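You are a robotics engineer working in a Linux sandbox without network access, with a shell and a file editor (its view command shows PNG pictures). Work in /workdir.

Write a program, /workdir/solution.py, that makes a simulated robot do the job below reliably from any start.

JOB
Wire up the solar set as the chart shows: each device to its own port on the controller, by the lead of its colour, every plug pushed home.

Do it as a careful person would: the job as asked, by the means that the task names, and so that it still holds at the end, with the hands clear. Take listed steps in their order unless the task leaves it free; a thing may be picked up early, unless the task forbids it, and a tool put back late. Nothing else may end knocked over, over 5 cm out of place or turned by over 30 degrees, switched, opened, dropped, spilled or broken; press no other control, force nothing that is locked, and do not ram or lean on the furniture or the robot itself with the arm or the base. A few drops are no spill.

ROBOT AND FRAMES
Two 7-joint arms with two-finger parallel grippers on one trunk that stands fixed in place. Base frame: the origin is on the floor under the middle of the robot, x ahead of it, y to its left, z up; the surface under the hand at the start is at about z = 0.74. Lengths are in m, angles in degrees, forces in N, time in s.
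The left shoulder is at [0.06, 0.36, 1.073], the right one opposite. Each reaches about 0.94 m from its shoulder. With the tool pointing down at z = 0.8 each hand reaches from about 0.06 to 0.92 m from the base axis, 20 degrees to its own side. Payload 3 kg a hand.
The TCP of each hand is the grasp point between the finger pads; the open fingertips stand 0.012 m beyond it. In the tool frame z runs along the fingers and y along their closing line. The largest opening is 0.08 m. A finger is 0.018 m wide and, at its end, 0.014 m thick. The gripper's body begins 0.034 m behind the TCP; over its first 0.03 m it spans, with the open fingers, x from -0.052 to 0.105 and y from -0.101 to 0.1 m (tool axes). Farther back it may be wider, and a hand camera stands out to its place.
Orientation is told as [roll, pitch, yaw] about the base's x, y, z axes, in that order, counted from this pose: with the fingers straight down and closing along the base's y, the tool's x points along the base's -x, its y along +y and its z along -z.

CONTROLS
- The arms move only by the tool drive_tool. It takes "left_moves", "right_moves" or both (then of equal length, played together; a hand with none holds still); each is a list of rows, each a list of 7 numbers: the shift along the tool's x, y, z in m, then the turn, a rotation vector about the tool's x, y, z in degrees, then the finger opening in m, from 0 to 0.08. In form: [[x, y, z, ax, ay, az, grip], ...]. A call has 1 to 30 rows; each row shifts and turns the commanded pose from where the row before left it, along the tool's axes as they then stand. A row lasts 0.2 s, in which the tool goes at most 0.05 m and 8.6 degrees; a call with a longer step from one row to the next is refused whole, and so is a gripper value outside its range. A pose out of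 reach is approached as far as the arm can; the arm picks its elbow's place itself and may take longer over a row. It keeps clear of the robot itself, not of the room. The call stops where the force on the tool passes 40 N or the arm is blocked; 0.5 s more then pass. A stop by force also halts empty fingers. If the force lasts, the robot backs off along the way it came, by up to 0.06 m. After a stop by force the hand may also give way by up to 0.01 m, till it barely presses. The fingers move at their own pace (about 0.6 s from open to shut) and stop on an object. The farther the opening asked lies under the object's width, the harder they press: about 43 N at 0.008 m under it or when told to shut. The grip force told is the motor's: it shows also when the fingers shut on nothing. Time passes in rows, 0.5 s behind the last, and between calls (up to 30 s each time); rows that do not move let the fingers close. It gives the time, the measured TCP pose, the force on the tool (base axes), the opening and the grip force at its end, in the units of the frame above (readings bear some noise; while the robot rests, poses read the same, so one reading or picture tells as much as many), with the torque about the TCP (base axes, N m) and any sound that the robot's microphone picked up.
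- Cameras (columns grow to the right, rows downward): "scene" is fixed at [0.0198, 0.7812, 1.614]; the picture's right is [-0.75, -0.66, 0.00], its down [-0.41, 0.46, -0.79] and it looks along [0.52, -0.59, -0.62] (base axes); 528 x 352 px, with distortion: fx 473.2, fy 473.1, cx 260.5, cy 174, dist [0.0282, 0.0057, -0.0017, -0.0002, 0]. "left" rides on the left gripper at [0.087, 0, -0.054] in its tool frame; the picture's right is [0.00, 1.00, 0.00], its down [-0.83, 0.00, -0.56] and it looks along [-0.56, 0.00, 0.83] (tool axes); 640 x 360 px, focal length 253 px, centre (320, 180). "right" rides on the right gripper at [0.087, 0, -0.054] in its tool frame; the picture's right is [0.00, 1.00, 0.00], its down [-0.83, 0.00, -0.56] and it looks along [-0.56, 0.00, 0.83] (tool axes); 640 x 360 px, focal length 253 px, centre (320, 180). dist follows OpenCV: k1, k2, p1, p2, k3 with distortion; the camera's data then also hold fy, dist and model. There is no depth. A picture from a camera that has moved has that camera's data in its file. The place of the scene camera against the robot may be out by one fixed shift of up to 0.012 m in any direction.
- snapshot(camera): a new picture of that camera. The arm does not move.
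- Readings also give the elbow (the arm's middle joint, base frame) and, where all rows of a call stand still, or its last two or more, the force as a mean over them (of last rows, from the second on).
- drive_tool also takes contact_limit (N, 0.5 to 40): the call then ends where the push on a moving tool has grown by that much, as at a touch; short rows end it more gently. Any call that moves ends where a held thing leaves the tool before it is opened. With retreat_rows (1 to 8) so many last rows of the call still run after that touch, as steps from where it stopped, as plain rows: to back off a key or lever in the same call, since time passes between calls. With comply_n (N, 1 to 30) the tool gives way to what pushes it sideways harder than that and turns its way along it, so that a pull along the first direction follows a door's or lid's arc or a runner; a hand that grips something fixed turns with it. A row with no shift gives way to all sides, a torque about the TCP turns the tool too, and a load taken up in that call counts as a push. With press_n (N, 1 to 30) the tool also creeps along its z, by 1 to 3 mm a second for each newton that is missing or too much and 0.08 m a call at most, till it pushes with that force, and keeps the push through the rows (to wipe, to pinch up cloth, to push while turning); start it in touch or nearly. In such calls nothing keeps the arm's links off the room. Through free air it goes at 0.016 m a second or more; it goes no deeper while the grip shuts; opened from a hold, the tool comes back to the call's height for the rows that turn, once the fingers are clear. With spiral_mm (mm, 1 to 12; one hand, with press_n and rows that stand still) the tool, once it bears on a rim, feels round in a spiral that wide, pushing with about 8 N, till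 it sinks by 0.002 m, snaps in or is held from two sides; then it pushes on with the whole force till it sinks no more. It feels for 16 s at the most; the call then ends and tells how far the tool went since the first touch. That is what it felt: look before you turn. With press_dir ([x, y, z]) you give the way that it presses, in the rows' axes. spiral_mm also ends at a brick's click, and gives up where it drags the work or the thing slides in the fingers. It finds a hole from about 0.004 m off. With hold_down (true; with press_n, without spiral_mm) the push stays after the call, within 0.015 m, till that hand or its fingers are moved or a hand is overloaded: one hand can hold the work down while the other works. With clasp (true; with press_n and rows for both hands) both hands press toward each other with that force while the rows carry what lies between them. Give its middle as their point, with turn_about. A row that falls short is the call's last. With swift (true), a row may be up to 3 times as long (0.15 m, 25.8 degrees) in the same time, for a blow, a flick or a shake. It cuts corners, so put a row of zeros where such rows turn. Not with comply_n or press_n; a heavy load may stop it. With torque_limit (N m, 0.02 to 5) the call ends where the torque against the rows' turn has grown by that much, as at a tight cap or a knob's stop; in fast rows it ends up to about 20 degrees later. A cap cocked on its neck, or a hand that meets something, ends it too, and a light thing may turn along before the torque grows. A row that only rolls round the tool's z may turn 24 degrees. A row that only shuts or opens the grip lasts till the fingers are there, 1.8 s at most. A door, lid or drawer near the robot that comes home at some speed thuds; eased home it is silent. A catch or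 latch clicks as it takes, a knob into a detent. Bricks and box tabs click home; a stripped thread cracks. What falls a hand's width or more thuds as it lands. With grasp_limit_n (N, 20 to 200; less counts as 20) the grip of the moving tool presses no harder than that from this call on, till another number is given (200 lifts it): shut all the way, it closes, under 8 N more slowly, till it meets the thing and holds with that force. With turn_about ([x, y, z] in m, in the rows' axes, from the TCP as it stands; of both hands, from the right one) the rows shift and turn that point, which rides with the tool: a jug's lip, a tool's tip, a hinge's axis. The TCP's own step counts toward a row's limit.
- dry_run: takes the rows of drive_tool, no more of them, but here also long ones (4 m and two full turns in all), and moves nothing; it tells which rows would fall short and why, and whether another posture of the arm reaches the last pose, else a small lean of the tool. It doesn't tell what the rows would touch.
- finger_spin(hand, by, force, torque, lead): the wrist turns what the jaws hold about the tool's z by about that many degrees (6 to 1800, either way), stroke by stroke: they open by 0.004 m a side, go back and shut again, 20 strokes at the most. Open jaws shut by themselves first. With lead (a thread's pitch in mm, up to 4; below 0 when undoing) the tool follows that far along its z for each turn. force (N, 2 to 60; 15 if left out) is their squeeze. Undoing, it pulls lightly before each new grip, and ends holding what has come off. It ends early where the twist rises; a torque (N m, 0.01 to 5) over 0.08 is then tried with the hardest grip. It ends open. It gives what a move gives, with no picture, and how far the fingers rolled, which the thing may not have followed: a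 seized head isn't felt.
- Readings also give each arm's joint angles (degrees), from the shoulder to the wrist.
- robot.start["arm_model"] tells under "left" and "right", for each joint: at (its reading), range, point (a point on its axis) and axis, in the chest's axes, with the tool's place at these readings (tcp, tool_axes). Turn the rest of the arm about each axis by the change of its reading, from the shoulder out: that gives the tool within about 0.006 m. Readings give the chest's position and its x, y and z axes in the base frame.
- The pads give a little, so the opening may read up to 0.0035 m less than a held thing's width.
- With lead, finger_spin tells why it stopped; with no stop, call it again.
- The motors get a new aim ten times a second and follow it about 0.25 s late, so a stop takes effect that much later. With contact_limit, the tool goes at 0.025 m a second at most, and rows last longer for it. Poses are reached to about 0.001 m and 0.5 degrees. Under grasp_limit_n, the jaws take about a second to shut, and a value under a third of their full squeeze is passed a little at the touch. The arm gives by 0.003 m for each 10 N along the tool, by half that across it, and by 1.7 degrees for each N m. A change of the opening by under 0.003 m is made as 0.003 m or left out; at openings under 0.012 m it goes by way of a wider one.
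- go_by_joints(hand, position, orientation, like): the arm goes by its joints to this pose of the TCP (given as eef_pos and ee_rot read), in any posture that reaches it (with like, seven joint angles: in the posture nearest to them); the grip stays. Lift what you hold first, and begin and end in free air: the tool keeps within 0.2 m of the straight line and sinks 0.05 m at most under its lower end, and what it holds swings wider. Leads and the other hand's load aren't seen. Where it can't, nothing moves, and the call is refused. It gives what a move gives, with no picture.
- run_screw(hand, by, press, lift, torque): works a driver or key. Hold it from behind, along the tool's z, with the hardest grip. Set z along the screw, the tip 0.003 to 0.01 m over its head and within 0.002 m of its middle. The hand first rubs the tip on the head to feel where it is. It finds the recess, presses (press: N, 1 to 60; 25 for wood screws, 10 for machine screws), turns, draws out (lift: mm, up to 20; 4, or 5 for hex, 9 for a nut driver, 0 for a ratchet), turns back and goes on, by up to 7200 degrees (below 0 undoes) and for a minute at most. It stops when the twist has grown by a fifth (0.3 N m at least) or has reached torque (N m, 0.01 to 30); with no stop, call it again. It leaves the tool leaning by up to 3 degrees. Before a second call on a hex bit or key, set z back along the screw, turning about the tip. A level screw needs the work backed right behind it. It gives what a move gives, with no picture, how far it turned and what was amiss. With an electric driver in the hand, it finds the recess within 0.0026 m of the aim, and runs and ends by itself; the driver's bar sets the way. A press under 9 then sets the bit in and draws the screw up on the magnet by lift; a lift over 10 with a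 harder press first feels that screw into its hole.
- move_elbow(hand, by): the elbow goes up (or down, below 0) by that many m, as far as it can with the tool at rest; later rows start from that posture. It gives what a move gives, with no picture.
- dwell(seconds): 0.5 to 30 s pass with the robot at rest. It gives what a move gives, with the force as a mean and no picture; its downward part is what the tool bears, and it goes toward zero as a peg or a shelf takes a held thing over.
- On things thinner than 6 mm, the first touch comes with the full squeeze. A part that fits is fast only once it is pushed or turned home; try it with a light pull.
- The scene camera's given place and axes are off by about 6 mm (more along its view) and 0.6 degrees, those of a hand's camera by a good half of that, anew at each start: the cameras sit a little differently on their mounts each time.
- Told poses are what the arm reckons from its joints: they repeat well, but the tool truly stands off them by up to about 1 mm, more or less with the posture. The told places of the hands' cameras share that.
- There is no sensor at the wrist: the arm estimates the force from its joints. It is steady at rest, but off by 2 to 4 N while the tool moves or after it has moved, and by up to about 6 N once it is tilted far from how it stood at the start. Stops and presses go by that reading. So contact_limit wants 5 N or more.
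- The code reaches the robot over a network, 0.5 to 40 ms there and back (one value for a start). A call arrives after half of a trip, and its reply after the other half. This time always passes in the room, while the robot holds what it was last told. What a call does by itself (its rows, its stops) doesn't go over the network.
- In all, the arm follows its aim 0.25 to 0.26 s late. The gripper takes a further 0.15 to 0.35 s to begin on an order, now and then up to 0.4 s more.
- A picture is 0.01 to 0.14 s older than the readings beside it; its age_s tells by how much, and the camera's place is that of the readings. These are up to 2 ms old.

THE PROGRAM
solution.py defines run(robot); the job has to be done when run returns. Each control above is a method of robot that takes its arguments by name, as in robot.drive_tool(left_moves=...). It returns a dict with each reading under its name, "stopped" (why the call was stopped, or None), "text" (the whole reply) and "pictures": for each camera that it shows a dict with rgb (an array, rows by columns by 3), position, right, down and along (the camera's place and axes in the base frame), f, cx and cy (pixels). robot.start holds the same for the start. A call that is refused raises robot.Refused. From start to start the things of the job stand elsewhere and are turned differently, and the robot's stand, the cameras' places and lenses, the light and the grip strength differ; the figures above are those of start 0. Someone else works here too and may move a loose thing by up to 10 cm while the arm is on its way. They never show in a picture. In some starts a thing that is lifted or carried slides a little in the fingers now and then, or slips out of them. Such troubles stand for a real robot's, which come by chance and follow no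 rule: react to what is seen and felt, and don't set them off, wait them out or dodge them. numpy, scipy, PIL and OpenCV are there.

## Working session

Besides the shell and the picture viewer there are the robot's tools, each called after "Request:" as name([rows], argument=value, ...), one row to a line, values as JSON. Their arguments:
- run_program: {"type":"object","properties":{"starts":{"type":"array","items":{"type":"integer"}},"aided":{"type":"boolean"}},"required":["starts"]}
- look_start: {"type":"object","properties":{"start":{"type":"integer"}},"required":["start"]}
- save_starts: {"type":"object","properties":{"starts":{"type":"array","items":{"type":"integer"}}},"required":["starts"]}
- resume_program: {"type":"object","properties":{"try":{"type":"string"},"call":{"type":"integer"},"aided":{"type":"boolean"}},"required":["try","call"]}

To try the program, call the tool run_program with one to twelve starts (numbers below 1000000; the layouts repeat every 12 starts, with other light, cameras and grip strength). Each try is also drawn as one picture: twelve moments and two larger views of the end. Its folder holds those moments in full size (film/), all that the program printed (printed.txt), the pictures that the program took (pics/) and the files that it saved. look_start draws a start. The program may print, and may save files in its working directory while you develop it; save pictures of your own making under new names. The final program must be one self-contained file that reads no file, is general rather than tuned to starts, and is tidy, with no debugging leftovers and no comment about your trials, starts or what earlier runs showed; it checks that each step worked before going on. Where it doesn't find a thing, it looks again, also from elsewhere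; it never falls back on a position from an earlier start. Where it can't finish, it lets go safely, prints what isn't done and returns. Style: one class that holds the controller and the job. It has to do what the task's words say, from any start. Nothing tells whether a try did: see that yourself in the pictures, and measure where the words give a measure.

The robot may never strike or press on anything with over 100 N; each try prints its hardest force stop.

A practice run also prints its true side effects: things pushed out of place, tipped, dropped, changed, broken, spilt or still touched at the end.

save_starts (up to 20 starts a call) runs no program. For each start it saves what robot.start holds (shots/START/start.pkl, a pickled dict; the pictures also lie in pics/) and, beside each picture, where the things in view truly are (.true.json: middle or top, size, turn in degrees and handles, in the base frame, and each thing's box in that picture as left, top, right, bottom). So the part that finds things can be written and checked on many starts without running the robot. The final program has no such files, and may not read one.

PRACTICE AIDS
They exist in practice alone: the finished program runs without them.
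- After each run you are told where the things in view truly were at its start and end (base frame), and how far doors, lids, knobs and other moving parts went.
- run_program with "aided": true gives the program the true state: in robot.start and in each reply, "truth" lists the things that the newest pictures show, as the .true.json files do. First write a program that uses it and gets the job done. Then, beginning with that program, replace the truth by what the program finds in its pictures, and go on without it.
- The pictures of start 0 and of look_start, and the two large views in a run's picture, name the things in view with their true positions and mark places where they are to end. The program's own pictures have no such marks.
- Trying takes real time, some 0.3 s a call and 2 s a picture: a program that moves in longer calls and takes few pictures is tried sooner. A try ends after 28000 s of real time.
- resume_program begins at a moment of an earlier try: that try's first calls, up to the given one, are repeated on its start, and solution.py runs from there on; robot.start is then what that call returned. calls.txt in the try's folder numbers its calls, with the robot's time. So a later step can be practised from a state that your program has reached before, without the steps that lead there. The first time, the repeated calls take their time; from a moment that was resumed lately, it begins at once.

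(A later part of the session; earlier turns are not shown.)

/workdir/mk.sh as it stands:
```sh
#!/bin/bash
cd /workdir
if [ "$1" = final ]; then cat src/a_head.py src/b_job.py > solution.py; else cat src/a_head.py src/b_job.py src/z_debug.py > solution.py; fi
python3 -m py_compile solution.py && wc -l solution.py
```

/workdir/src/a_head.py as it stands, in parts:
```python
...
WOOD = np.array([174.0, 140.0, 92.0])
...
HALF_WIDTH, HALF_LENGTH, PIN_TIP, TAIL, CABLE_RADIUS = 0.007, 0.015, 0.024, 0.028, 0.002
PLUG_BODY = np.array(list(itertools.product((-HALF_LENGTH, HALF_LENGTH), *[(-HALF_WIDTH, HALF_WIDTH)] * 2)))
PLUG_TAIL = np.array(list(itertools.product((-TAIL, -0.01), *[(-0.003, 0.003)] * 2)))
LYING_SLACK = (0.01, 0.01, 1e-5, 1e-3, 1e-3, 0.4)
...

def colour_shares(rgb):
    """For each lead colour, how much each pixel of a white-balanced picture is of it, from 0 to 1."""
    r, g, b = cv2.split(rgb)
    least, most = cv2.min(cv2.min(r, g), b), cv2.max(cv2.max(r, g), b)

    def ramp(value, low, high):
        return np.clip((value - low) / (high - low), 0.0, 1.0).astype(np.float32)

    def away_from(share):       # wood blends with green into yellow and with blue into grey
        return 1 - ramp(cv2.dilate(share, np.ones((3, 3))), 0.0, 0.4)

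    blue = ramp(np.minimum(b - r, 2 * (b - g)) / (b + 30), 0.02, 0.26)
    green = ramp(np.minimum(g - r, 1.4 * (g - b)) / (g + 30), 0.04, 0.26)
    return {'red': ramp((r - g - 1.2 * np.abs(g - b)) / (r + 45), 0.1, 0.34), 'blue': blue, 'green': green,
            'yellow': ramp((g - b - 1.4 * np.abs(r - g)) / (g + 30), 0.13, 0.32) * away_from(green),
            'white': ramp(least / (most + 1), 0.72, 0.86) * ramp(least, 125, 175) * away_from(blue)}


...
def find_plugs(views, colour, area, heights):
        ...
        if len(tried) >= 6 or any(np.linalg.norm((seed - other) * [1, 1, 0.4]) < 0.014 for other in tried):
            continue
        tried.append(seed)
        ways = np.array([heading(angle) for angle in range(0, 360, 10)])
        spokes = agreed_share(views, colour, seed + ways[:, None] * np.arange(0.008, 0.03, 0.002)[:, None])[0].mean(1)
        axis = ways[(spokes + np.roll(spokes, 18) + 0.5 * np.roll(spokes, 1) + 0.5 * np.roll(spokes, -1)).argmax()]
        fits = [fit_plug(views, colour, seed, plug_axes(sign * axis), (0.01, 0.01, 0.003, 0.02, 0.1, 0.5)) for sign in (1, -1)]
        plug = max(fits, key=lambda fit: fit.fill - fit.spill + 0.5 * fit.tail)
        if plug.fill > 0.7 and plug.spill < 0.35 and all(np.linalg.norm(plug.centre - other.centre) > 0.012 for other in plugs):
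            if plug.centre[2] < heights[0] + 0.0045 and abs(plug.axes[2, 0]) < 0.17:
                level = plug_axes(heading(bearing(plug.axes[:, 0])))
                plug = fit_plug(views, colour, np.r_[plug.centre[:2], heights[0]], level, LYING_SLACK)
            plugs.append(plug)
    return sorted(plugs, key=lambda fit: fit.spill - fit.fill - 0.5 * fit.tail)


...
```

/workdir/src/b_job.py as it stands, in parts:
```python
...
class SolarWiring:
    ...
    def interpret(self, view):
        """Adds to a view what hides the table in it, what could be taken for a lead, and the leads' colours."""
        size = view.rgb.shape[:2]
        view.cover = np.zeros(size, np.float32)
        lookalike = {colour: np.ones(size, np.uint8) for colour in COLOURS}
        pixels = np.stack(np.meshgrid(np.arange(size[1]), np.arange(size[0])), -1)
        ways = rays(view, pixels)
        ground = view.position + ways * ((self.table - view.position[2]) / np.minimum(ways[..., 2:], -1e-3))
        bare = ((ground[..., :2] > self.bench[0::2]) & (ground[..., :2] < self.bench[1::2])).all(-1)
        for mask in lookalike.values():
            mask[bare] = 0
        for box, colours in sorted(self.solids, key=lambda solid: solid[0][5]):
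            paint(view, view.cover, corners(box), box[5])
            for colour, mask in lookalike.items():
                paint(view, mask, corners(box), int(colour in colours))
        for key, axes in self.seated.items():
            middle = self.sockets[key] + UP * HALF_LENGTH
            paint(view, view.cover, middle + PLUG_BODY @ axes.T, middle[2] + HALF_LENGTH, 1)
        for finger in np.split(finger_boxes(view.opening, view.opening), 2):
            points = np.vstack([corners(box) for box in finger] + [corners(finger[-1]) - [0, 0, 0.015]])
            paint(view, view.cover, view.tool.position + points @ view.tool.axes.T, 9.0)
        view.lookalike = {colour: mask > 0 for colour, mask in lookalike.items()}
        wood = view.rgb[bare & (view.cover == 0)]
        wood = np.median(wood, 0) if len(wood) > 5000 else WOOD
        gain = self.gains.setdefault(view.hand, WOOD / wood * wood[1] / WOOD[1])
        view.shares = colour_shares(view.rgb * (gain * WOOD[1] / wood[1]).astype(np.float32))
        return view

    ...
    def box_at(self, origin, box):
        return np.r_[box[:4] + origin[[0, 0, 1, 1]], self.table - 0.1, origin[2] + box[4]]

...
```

View /workdir/v/a.png

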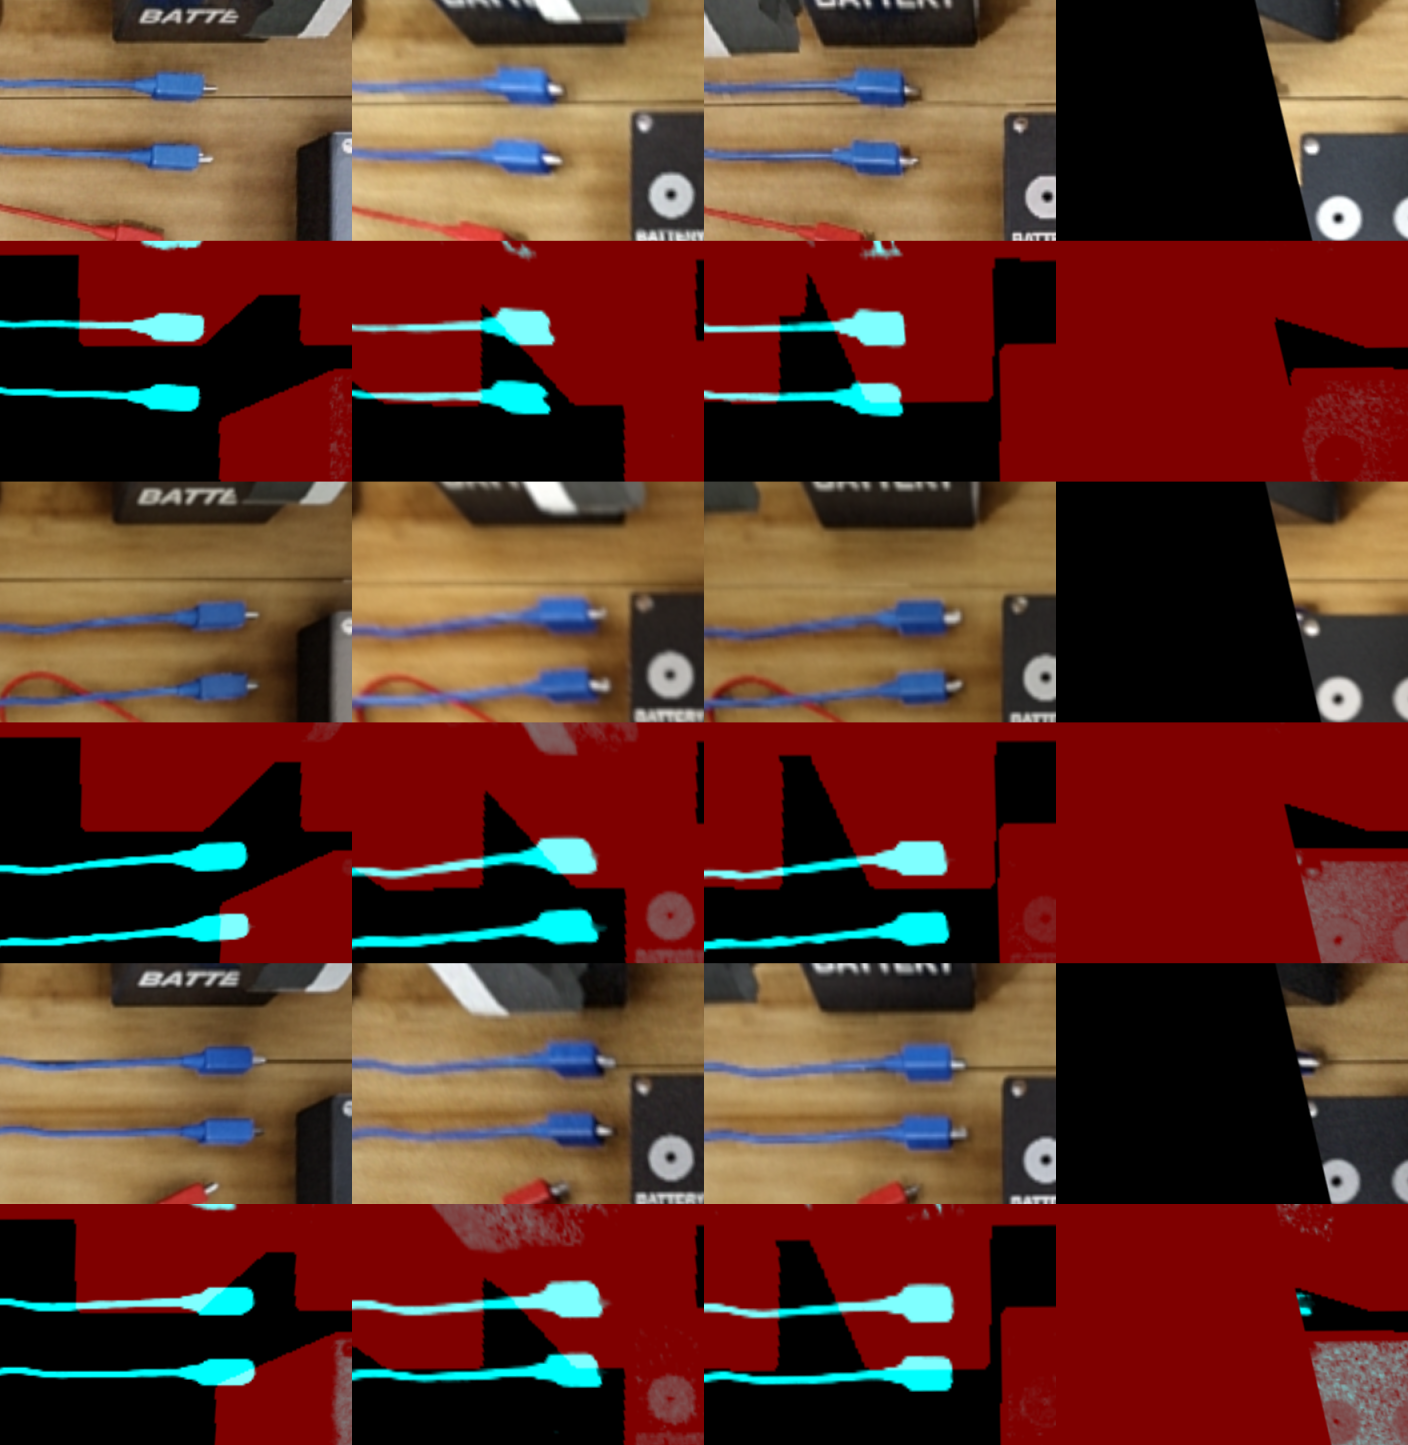

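```bash
cd /workdir/src; python3 - <<'EOF'
s=open('a_head.py').read()
s=s.replace("PLUG_TAIL = np.array(list(itertools.product((-TAIL, -0.01), *[(-0.003, 0.003)] * 2)))","PLUG_TAIL = np.array([(x, y * half, z * half) for x, half in ((-TAIL, 0.0022), (-0.012, 0.0042)) for y in (-1, 1) for z in (-1, 1)])")
s=s.replace("def colour_shares(rgb):","def colour_shares(rgb, on_wood):")
s=s.replace("(b + 30), 0.02, 0.26)","(b + 30) + 0.12 * on_wood, 0.14, 0.38)")
s=s.replace("all(np.linalg.norm(plug.centre - other.centre) > 0.012 for other in plugs)","all(np.linalg.norm((plug.centre - other.centre) * [1, 1, 0.4]) > 0.012 for other in plugs)")
open('a_head.py','w').write(s)
s=open('b_job.py').read()
s=s.replace("self.table - 0.1, origin[2] + box[4]]","self.table, origin[2] + box[4]]")
s=s.replace("(gain * WOOD[1] / wood[1]).astype(np.float32))","(gain * WOOD[1] / wood[1]).astype(np.float32), bare & (view.cover == 0))")
open('b_job.py','w').write(s)
EOF
cd /workdir/dev; python3 p2.py 7 | grep -E "blue|nothing"; /workdir/mk.sh
```

```text
 survey 3.8 {'red': 354, 'yellow': 422, 'blue': 319, 'white': 374, 'green': 333}
   blue connect port left (-45, 0, 0.009, 0.003) 2.4 -10 6.5 t 1.3
 survey 5.0 {'red': 322, 'yellow': 397, 'blue': 337, 'white': 401, 'green': 304}
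   blue transfer left [34, 161, 7] 0.124 [10, 270, 7] -116 10.2 t 2.6
 survey 4.3 {'red': 257, 'yellow': 472, 'blue': 358, 'white': 331, 'green': 293}
   blue connect port left (-45, 28, 0.005, 0.003) 5.4 -10 10.0 t 0.4
 survey 4.3 {'red': 409, 'yellow': 472, 'blue': 355, 'white': 480, 'green': 300}
   blue connect port left (-45, 15, 0.009, 0.003) 3.4 0 6.5 t 1.3
   white nothing
 survey 4.6 {'red': 298, 'yellow': 410, 'blue': 284, 'white': 367, 'green': 315}
   blue connect port left (-45, 15, 0.009, 0.003) 3.9 -5 8.2 t 0.6
 survey 3.3 {'red': 398, 'yellow': 361, 'blue': 397, 'white': 427, 'green': 344}
   blue transfer left [37, 170, 7] 0.1 [-140, 20, 7] -64 9.1 t 1.9
 survey 2.8 {'red': 379, 'yellow': 357, 'blue': 391, 'white': 376, 'green': 392}
   blue connect port left (-50, 28, 0.009, 0.003) 9.0 5 13.1 t 0.2
   white nothing
1116 solution.py
```

Request:
run_program(starts=[0,2,8,10], aided=true)

```text
start 0: the program ran to its end; ended at 1551 s after 930 calls; force stops 1, the hardest at 52 N; side effects: yellow lead a on the floor; yellow lead b on the floor; picture: runs/008_start0/film.png
truly, at the start (base frame, m): red lead middle [0.611, 0.204, 0.743]; red plug middle [0.546, 0.066, 0.747], turned 66.0 degrees; red plug middle [0.59, 0.066, 0.747], turned 57.0 degrees; yellow lead middle [0.609, -0.307, 0.743]; yellow plug middle [0.566, -0.17, 0.747], turned 115.0 degrees; yellow plug middle [0.607, -0.155, 0.747], turned 100.0 degrees; blue lead middle [0.758, 0.263, 0.743]; blue plug middle [0.709, 0.131, 0.747], turned 53.0 degrees; blue plug middle [0.749, 0.111, 0.747], turned 70.0 degrees; white lead middle [0.736, -0.378, 0.743]; white plug middle [0.645, -0.259, 0.747], turned 116.0 degrees; white plug middle [0.684, -0.238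, 0.747], turned 122.0 degrees; green lead middle [0.567, 0.284, 0.743]; green plug middle [0.553, 0.136, 0.747], turned 98.0 degrees; green plug middle [0.597, 0.138, 0.747], turned 120.0 degrees
truly, at the end (base frame, m): red lead middle [0.767, 0.112, 0.819]; red plug middle [0.707, -0.024, 0.783], turned -106.0 degrees; red plug middle [0.82, 0.15, 0.826], turned -160.0 degrees; yellow lead middle [0.417, 0.263, 0.005]; yellow plug middle [0.55, 0.335, 0.01], turned -158.0 degrees; yellow plug middle [0.51, 0.256, 0.008], turned -161.0 degrees; blue lead middle [0.802, -0.179, 0.819]; blue plug middle [0.675, -0.03, 0.792], turned -175.0 degrees; blue plug middle [0.82, -0.379, 0.783], turned 142.0 degrees; white lead middle [0.601, -0.241, 0.753]; white plug middle [0.526, -0.314, 0.748], turned 49.0 degrees; white plug middle [0.541, -0.083, 0.747], turned -149.0 degrees; green lead middle [0.701, -0.151, 0.805]; green plug middle [0.675, -0.118, 0.792], turned -164.0 degrees; green plug middle [0.82, -0.21, 0.799], turned 136.0 degrees; bilberry tartlet middle [0.595, 0.55, 0.752], turned -90.0 degrees
Not done: red lead at the controller, yellow lead at the panel, yellow lead at the controller, white lead at the lamp, white lead at the controller
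w- w+ w- w- b+ b+ b+ b+ g+ g+ g+ y- y+ y- y- r+ r+ r+ r? w- r- r- r? w- r? w- r? y? w- r? y? w- r? y? w- r? y? w- r? y? w- r? y? w- r? y? w- 1551s real 2378s

start 2: the program ran to its end; ended at 878 s after 531 calls; force stops 0; side effects: none; picture: runs/008_start2/film.png
truly, at the start (base frame, m): red lead middle [0.578, 0.066, 0.743]; red plug middle [0.486, -0.054, 0.747], turned -174.0 degrees; red plug middle [0.525, -0.075, 0.747], turned 62.0 degrees; yellow lead middle [0.545, -0.421, 0.743]; yellow plug middle [0.466, -0.294, 0.747], turned 114.0 degrees; yellow plug middle [0.506, -0.277, 0.747], turned 101.0 degrees; blue lead middle [0.648, 0.183, 0.744]; blue plug middle [0.637, 0.035, 0.747], turned -86.0 degrees; blue plug middle [0.681, 0.036, 0.747], turned 99.0 degrees; white lead middle [0.683, -0.488, 0.743]; white plug middle [0.598, -0.365, 0.747], turned 114.0 degrees; white plug middle [0.637, -0.345, 0.747], turned 119.0 degrees; green lead middle [0.564, 0.185, 0.743]; green plug middle [0.516, 0.045, 0.747], turned -114.0 degrees; green plug middle [0.562, 0.034, 0.747], turned -96.0 degrees; lingonberry tartlet middle [0.625, 0.38, 0.752], turned -43.0 degrees
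truly, at the end (base frame, m): red lead middle [0.699, 0.048, 0.819]; red plug middle [0.77, 0.05, 0.826], turned -115.0 degrees; red plug middle [0.626, -0.043, 0.795], turned 131.0 degrees; yellow lead middle [0.681, 0.036, 0.802]; yellow plug middle [0.625, -0.086, 0.792], turned 58.0 degrees; yellow plug middle [0.77, 0.22, 0.788], turned -75.0 degrees; blue lead middle [0.717, -0.315, 0.786]; blue plug middle [0.625, -0.13, 0.793], turned -176.0 degrees; blue plug middle [0.77, -0.479, 0.783], turned 118.0 degrees; white lead middle [0.683, -0.488, 0.743]; white plug middle [0.598, -0.365, 0.747], turned 108.0 degrees; white plug middle [0.637, -0.346, 0.747], turned 99.0 degrees; green lead middle [0.679, -0.237, 0.799]; green plug middle [0.77, -0.31, 0.798], turned -140.0 degrees; green plug middle [0.623, -0.217, 0.794], turned 55.0 degrees; bilberry tartlet middle [0.545, 0.45, 0.752], turned -90.0 degrees
Not done: white lead at the lamp, white lead at the controller
w? b+ w? b+ w? b- w? b+ w? g+ w? g+ w? g+ w? y- w? y- w? y+ w? y+ w? y+ w? r+ w? r+ w? r- w? r+ w? 878s real 1455s

start 8: the program ran to its end; ended at 1379 s after 781 calls; force stops 0; side effects: none; picture: runs/008_start8/film.png
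truly, at the start (base frame, m): red lead middle [0.554, 0.069, 0.743]; red plug middle [0.51, -0.074, 0.747], turned 101.0 degrees; red plug middle [0.554, -0.08, 0.747], turned 100.0 degrees; yellow lead middle [0.61, -0.396, 0.743]; yellow plug middle [0.537, -0.265, 0.747], turned 111.0 degrees; yellow plug middle [0.578, -0.249, 0.747], turned 98.0 degrees; blue lead middle [0.67, 0.193, 0.744]; blue plug middle [0.683, 0.05, 0.747], turned 1.0 degrees; blue plug middle [0.732, 0.051, 0.747], turned 107.0 degrees; white lead middle [0.719, -0.519, 0.743]; white plug middle [0.665, -0.379, 0.747], turned 100.0 degrees; white plug middle [0.708, -0.369, 0.747], turned 106.0 degrees; green lead middle [0.603, 0.155, 0.744]; green plug middle [0.559, 0.01, 0.747], turned 103.0 degrees; green plug middle [0.657, 0.011, 0.747], turned 43.0 degrees; lingonberry tartlet middle [0.675, 0.33, 0.752], turned -43.0 degrees
truly, at the end (base frame, m): red lead middle [0.81, -0.017, 0.789]; red plug middle [0.82, 0.0, 0.826], turned -169.0 degrees; red plug middle [0.759, -0.218, 0.754], turned -2.0 degrees; yellow lead middle [0.54, -0.198, 0.747]; yellow plug middle [0.557, -0.283, 0.748], turned 103.0 degrees; yellow plug middle [0.6, -0.267, 0.754], turned 77.0 degrees; blue lead middle [0.755, -0.318, 0.816]; blue plug middle [0.675, -0.18, 0.792], turned 179.0 degrees; blue plug middle [0.82, -0.53, 0.782], turned -159.0 degrees; white lead middle [0.711, -0.517, 0.743]; white plug middle [0.688, -0.371, 0.747], turned 71.0 degrees; white plug middle [0.724, -0.367, 0.747], turned 116.0 degrees; green lead middle [0.774, -0.244, 0.813]; green plug middle [0.675, -0.268, 0.792], turned -135.0 degrees; green plug middle [0.82, -0.359, 0.799], turned -160.0 degrees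; pie box left front ear middle [0.548, 0.566, 0.741], turned to -0.0 degrees (shut 90.0, open 0.0)
truly, parts that move: pie box left front ear turns from 90 (shut) to 0 (open) degrees: -0 at the start, -0 to -0 on the way, -0 at the end
Not done: red lead at the controller, yellow lead at the panel, yellow lead at the controller, white lead at the lamp, white lead at the controller
w- w- w- b+ b+ g+ g+ y- y- y- r+ r? w- r? w- r? w- r? y- r? y- r? y- r? w- r? w- r? w- r? y- r? y- r? y- r? w- r? w- r? w- r? y- r? y- r? y- r? w- 1379s real 1654s

start 10: the program ran to its end; ended at 1276 s after 657 calls; force stops 2, the hardest at 40 N; side effects: none; picture: runs/008_start10/film.png
truly, at the start (base frame, m): red lead middle [0.607, 0.189, 0.744]; red plug middle [0.636, 0.051, 0.748], turned -69.0 degrees; red plug middle [0.676, 0.048, 0.747], turned 112.0 degrees; yellow lead middle [0.546, -0.481, 0.743]; yellow plug middle [0.569, -0.333, 0.747], turned 73.0 degrees; yellow plug middle [0.611, -0.346, 0.747], turned 41.0 degrees; blue lead middle [0.731, 0.188, 0.743]; blue plug middle [0.712, 0.039, 0.747], turned 78.0 degrees; blue plug middle [0.755, 0.04, 0.747], turned 66.0 degrees; white lead middle [0.638, -0.349, 0.743]; white plug middle [0.551, -0.224, 0.747], turned 120.0 degrees; white plug middle [0.594, -0.217, 0.747], turned 83.0 degrees; green lead middle [0.624, 0.155, 0.744]; green plug middle [0.541, 0.021, 0.747], turned -5.0 degrees; green plug middle [0.59, 0.018, 0.747], turned -9.0 degrees; lingonberry tartlet middle [0.675, 0.38, 0.752], turned -43.0 degrees
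truly, at the end (base frame, m): red lead middle [0.626, 0.18, 0.743]; red plug middle [0.659, 0.03, 0.747], turned 99.0 degrees; red plug middle [0.675, 0.047, 0.747], turned -60.0 degrees; yellow lead middle [0.546, -0.481, 0.743]; yellow plug middle [0.569, -0.333, 0.747], turned 81.0 degrees; yellow plug middle [0.611, -0.346, 0.747], turned 37.0 degrees; blue lead middle [0.653, -0.279, 0.772]; blue plug middle [0.675, -0.13, 0.792], turned 166.0 degrees; blue plug middle [0.709, -0.443, 0.752], turned 113.0 degrees; white lead middle [0.638, -0.348, 0.743]; white plug middle [0.551, -0.224, 0.747], turned 71.0 degrees; white plug middle [0.594, -0.217, 0.747], turned 90.0 degrees; green lead middle [0.716, -0.267, 0.804]; green plug middle [0.82, -0.31, 0.798], turned -139.0 degrees; green plug middle [0.675, -0.219, 0.793], turned 176.0 degrees
Not done: red lead at the battery, red lead at the controller, yellow lead at the panel, yellow lead at the controller, blue lead at the pump, white lead at the lamp, white lead at the controller
w? b+ w? b+ w? b+ w? b- w? b- w? b- w? g+ w? g+ w? g- w? g+ w? y- w? y- w? y- w? r- w? r- w? r- w? b- w? b- w? b- w? y- w? y- w? y- w? r- w? r? b- w? r- w? r- w? b- w? b- w? y- w? y- 1276s real 1681s
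```

```bash
cd /workdir/runs; cut -c1-210 008_start2/log.txt | grep -v "white None" | head -90
```

```text
[46 60s] set True [ 0.6242 -0.1286  0.7768] {'red': [145, 179, 70], 'yellow': [145, 349, 32], 'blue': [145, -349, 26], 'white': [145, 0, 28], 'green': [145, -179, 42]}
[54 71s] SURVEY r[-138, 76, 7]@-119 r[-99, 55, 7]@-119 y[-118, -147, 7]@113 y[-158, -165, 7]@115 b[12, 164, 7]@-86 b[56, 165, 7]@-88 g[-108, 175, 7]@-100 g[-63, 164, 7]@-95 missing ['white']
[56 80s] CONNECT ('blue', 'port') left [12, 164, 7] style (-40, 15, 0.009, 0.003) 0.036 gcost 3.7 cost 7.8 yaw -251->5
[64 96s]    shut 0.0131 34.0
[67 98s]    held prior [9.1, 0.0, 10.9] fit [12.8, 0.0, 11.0] 49.0 true [12.3, -0.1, 11.0] fill 0.99 spill 0.01 tail 0.98 open 0.0131
[72 109s]    held prior [12.9, 0.0, 10.8] fit [13.5, 0.0, 10.9] 48.4 true [12.6, -0.1, 11.1] fill 0.99 spill 0.01 tail 0.97 open 0.0131
[74 115s]     drive_tool {'press_n': 25, 'spiral_mm': 5} STOP stopped in row 8 (left hand): it sank and bears again, or is held from two sides; the comm ['the left tool went since the first touch: [-0.0004, -0.
[74 115s]    press True tip [0.1, -1.1, -10.0] 4.1s F [-1.3, 0.7, 2.2]
[76 119s] => blue True
[84 126s] SURVEY r[-138, 76, 7]@-119 r[-100, 56, 7]@-120 y[-118, -147, 7]@113 y[-158, -165, 7]@114 b[54, 173, 7]@19 g[-108, 175, 7]@-100 g[-63, 164, 7]@-95 missing ['white']
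[86 134s] TRANSFER blue left [54, 173, 7] style (-20, 15, 0.0, 0.003) to [-140, 345, 7] @112 gcost 1.2 cost 4.7
[94 147s]    shut 0.0131 34.2
[97 150s]    held prior [-0.1, 0.0, 10.0] fit [0.1, 0.0, 10.1] 69.6 true [2.3, -0.4, 10.2] fill 0.96 spill 0.00 tail 0.81 open 0.0131
[101 160s] => blue True
[109 168s] SURVEY r[-139, 76, 8]@-119 r[-100, 55, 7]@-118 y[-118, -147, 7]@114 y[-159, -165, 7]@114 b[-140, 349, 7]@121 g[-108, 175, 7]@-101 g[-63, 164, 7]@-95 missing ['white']
[111 176s] CONNECT ('blue', 'device') right [-140, 349, 7] style (-45, 0, 0.009, 0.003) 0.03 gcost 1.3 cost 5.3 yaw -59->-60
[119 189s]    shut 0.0134 33.7
[122 191s]    held prior [9.1, 0.0, 10.5] fit [9.2, 0.0, 10.5] 44.3 true [6.4, 0.8, 10.8] fill 1.00 spill 0.02 tail 0.98 open 0.0134
[126 200s]    held prior [9.4, 0.0, 10.4] fit None None true [5.9, 0.2, 12.0] fill 0.50 spill 0.08 tail 0.97 open 0.0134
[131 214s] => blue False
[139 222s] SURVEY r[-138, 76, 7]@-119 r[-84, 86, 7]@-138 y[-118, -147, 7]@113 y[-159, -164, 7]@114 b[-136, 343, 13]@122 g[-108, 175, 7]@-100 g[-63, 164, 7]@-96 missing ['white']
[141 229s] CONNECT ('blue', 'device') right [-136, 343, 13] style (-45, 0, 0.005, 0.003) 0.03 gcost 0.3 cost 4.3 yaw -58->-60
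[149 242s]    shut 0.0134 33.9
[152 244s]    held prior [9.2, 0.0, 9.4] fit [9.1, 0.0, 9.4] 44.2 true [6.3, 0.4, 9.9] fill 0.99 spill 0.02 tail 0.99 open 0.0134
[156 253s]    held prior [9.2, 0.0, 9.3] fit [7.6, 0.0, 9.4] 43.8 true [6.4, 1.0, 10.5] fill 0.74 spill 0.05 tail 0.96 open 0.0134
[158 259s]     drive_tool {'press_n': 25, 'spiral_mm': 5} STOP stopped in row 8 (right hand): it sank and bears again, or is held from two sides; the com ['the right tool went since the first touch: [-0.0004, 0
[158 259s]    press True tip [1.1, -0.9, -9.4] 4.1s F [-4.4, -2.6, 6.6]
[160 263s] => blue True
[168 271s] SURVEY r[-139, 77, 7]@-116 r[-84, 88, 7]@-142 y[-118, -147, 7]@114 y[-158, -164, 7]@114 g[-108, 175, 7]@-100 g[-63, 164, 7]@-95 missing ['white']
[170 282s] CONNECT ('green', 'device') right [-108, 175, 7] style (-40, 0, 0.005, 0.0055) 0.03 gcost 3.3 cost 8.1 yaw 80->40
[177 293s]    shut 0.0131 34.4
[180 295s]    held prior [5.5, 0.0, 13.6] fit [6.2, 0.0, 13.7] 49.2 true [7.3, -0.7, 14.4] fill 0.98 spill 0.00 tail 0.94 open 0.0131
[184 302s]    held prior [6.4, 0.0, 13.6] fit [8.2, 0.0, 13.5] 49.1 true [6.4, -0.7, 14.8] fill 0.96 spill 0.01 tail 0.91 open 0.0131
[186 308s]     drive_tool {'press_n': 25, 'spiral_mm': 5} STOP stopped in row 8 (right hand): it sank and bears again, or is held from two sides; the com ['the right tool went since the first touch: [-0.0002, -
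[186 308s]    press True tip [-0.7, -2.4, -9.2] 4.1s F [-2.3, -3.7, 4.9]
[188 312s] => green True
[196 320s] SURVEY r[-84, 88, 7]@-141 r[-139, 77, 7]@-116 y[-118, -147, 7]@113 y[-158, -164, 7]@114 g[-53, 142, 7]@171 missing ['white']
[198 328s] TRANSFER green right [-53, 142, 7] style (15, -15, 0.0, 0.003) to [-140, -380, 7] @-145 gcost 3.7 cost 6.7
[205 339s]    shut 0.0131 34.3
[208 341s]    held prior [0.9, 0.0, 9.2] fit [1.3, 0.0, 9.3] 106.0 true [1.8, 0.7, 9.2] fill 0.86 spill 0.07 tail 0.50 open 0.0131
[213 354s] => green True
[221 362s] SURVEY r[-139, 77, 7]@-116 r[-84, 86, 7]@-141 y[-118, -147, 7]@114 y[-158, -164, 7]@114 g[-139, -378, 7]@-144 missing ['white']
[223 370s] CONNECT ('green', 'port') right [-139, -378, 7] style (-40, 0, 0.005, 0.003) 0.03 gcost 2.5 cost 9.3 yaw 36->55
[230 380s]    shut 0.0134 33.4
[233 382s]    held prior [4.6, 0.0, 11.1] fit [4.8, 0.0, 11.1] 49.7 true [5.7, -0.2, 11.1] fill 0.99 spill 0.00 tail 0.95 open 0.0134
[236 388s]    held prior [4.9, 0.0, 11.1] fit [5.7, 0.0, 11.0] 49.2 true [6.4, 0.5, 10.8] fill 0.97 spill 0.02 tail 0.98 open 0.0134
[238 394s]     drive_tool {'press_n': 25, 'spiral_mm': 5} STOP stopped in row 8 (right hand): it sank and bears again, or is held from two sides; the com ['the right tool went since the first touch: [-0.0003, -
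[238 394s]    press True tip [-0.1, -1.9, -6.5] 3.7s F [-3.4, -3.4, 7.3]
[240 398s] => green True
[248 406s] SURVEY r[-139, 77, 7]@-116 r[-84, 87, 7]@-141 y[-118, -147, 7]@113 y[-158, -164, 7]@114 missing ['white']
[250 414s] CONNECT ('yellow', 'port') right [-158, -164, 7] style (-45, 0, 0.009, 0.003) 0.03 gcost 2.0 cost 6.6 yaw -66->-35
[257 425s]    shut 0.0134 34.7
[260 427s]    held prior [8.6, 0.0, 10.8] fit [8.5, 0.0, 10.9] 44.5 true [5.9, -0.5, 10.6] fill 1.00 spill 0.00 tail 1.00 open 0.0134
[263 433s]    held prior [8.6, 0.0, 10.8] fit None None true [6.7, 0.4, 10.0] fill 0.49 spill 0.00 tail 0.98 open 0.0134
[267 444s] => yellow False
[275 451s] SURVEY r[-139, 77, 7]@-116 r[-84, 87, 7]@-141 y[-129, -135, 7]@172 y[-156, -163, 7]@123 missing ['white']
[277 460s] CONNECT ('yellow', 'port') right [-129, -135, 7] style (-40, 0, 0.005, 0.003) 0.03 gcost 2.3 cost 7.5 yaw -8->-45
[284 469s]    shut 0.0134 33.8
[287 472s]    held prior [5.5, 0.0, 10.6] fit [5.3, 0.0, 10.7] 49.9 true [4.6, 0.6, 10.8] fill 1.00 spill 0.00 tail 0.99 open 0.0134
[291 478s]    held prior [5.4, 0.0, 10.7] fit None None true [4.4, 0.2, 10.5] fill 0.29 spill 0.00 tail 0.84 open 0.0134
[296 490s] => yellow False
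[304 498s] SURVEY r[-139, 77, 7]@-116 r[-84, 87, 7]@-141 y[-160, -170, 7]@167 y[-176, -135, 7]@168 missing ['white']
[306 506s] CONNECT ('yellow', 'port') right [-160, -170, 7] style (-45, 0, 0.009, 0.003) 0.023 gcost 4.6 cost 9.1 yaw -13->-30
[313 516s]    shut 0.0134 33.6
[316 518s]    held prior [9.4, 0.0, 11.0] fit [9.1, 0.0, 11.0] 44.6 true [8.0, 0.1, 11.3] fill 1.00 spill 0.22 tail 1.00 open 0.0134
[319 524s]    held prior [9.2, 0.0, 11.0] fit [8.5, 0.0, 10.9] 43.8 true [8.8, -0.3, 10.6] fill 0.62 spill 0.00 tail 0.99 open 0.0134
[321 530s]     drive_tool {'press_n': 25, 'spiral_mm': 5} STOP stopped in row 8 (right hand): it sank and bears again, or is held from two sides; the com ['the right tool went since the first touch: [-0.0003, 0
[321 530s]    press True tip [1.1, -0.3, -8.6] 3.4s F [-1.4, -4.6, 1.8]
[323 533s] => yellow True
[331 541s] SURVEY r[-139, 77, 7]@-116 r[-84, 87, 7]@-141 y[-173, -117, 14]@-166 missing ['white']
[333 546s]    dry: left hand would fall short: row 2, 3, 4, 5, 6, 7, 8, 9 (row 2: joint 1 at its end (1 is at the shoulder); short by 0.084 m and 3.0 degrees; another posture of the arm reaches the last pose)
[334 546s]    dry: left hand would fall short: row 2, 3, 4, 5, 6, 7, 8, 9 (row 2: joint 1 at its end (1 is at the shoulder); short by 0.084 m and 3.0 degrees; another posture of the arm reaches the last pose)
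[335 546s]    dry: left hand would fall short: row 2, 3, 4, 5, 6, 7, 8, 9 (row 2: joint 1 at its end (1 is at the shoulder); short by 0.084 m and 3.0 degrees; another posture of the arm reaches the last pose)
[336 546s]    dry: left hand would fall short: row 2, 3, 4, 5, 6, 7, 8, 9 (row 2: joint 1 at its end (1 is at the shoulder); short by 0.082 m and 7.0 degrees; another posture of the arm reaches the last pose)
[337 546s]    dry: left hand would fall short: row 2, 3, 4, 5, 6, 7, 8, 9 (row 2: joint 1 at its end (1 is at the shoulder); short by 0.082 m and 7.0 degrees; another posture of the arm reaches the last pose)
[338 546s]    dry: left hand would fall short: row 2, 3, 4, 5, 6, 7, 8, 9 (row 2: joint 1 at its end (1 is at the shoulder); short by 0.081 m and 5.0 degrees; another posture of the arm reaches the last pose)
[339 546s]    dry: left hand would fall short: row 2, 3, 4, 5, 6, 7, 8, 9 (row 2: joint 1 at its end (1 is at the shoulder); short by 0.081 m and 5.0 degrees; another posture of the arm reaches the last pose)
[340 546s]    dry: left hand would fall short: row 2, 3, 4, 5, 6, 7, 8, 9 (row 2: joint 1 at its end (1 is at the shoulder); short by 0.081 m and 5.0 degrees; another posture of the arm reaches the last pose)
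[342 552s] TRANSFER yellow right [-173, -117, 14] style (-45, -28, 0.009, 0.003) to [-115, 295, 7] @115 gcost 4.5 cost 5.8
[349 562s]    shut 0.0131 34.5
[352 564s]    held prior [13.4, 0.0, 8.1] fit [19.0, 0.0, 8.0] 40.9 true [18.5, 0.2, 6.1] fill 1.00 spill 0.00 tail 0.99 open 0.0131
[357 577s] => yellow True
[365 584s] SURVEY r[-139, 77, 7]@-116 r[-84, 87, 7]@-141 y[-110, 288, 7]@132 missing ['white']
[367 590s] CONNECT ('yellow', 'device') left [-110, 288, 7] style (-40, 15, 0.005, 0.003) 0.036 gcost 1.3 cost 4.0 yaw -33->15
[374 600s]    shut 0.0134 33.8
[377 602s]    held prior [4.5, 0.0, 11.6] fit [6.6, 0.0, 11.6] 49.2 true [6.0, -0.4, 11.4] fill 0.99 spill 0.00 tail 0.99 open 0.0134
[381 608s]    held prior [6.7, 0.0, 11.6] fit [6.5, 0.0, 11.7] 48.7 true [5.7, -0.1, 11.2] fill 0.98 spill 0.00 tail 0.96 open 0.0134
[384 630s]    press False tip [3.6, -0.7, -7.6] 19.7s F [-18.5, 9.2, 27.8]
[385 632s]    move failed left off [3.1, -2.0, -12.6] -1 0 goal [0.7581 0.2173 0.8333] 15 F [-2.5, 0.6, -0.4] q [137.9, -73.5, -114.3, 105.3, -134.7, 58.6, 100.6]
[387 633s]    held prior [6.5, 0.0, 11.6] fit [6.0, 0.0, 11.7] 48.2 true [5.5, 0.1, 11.2] fill 0.98 spill 0.00 tail 0.96 open 0.0134
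```

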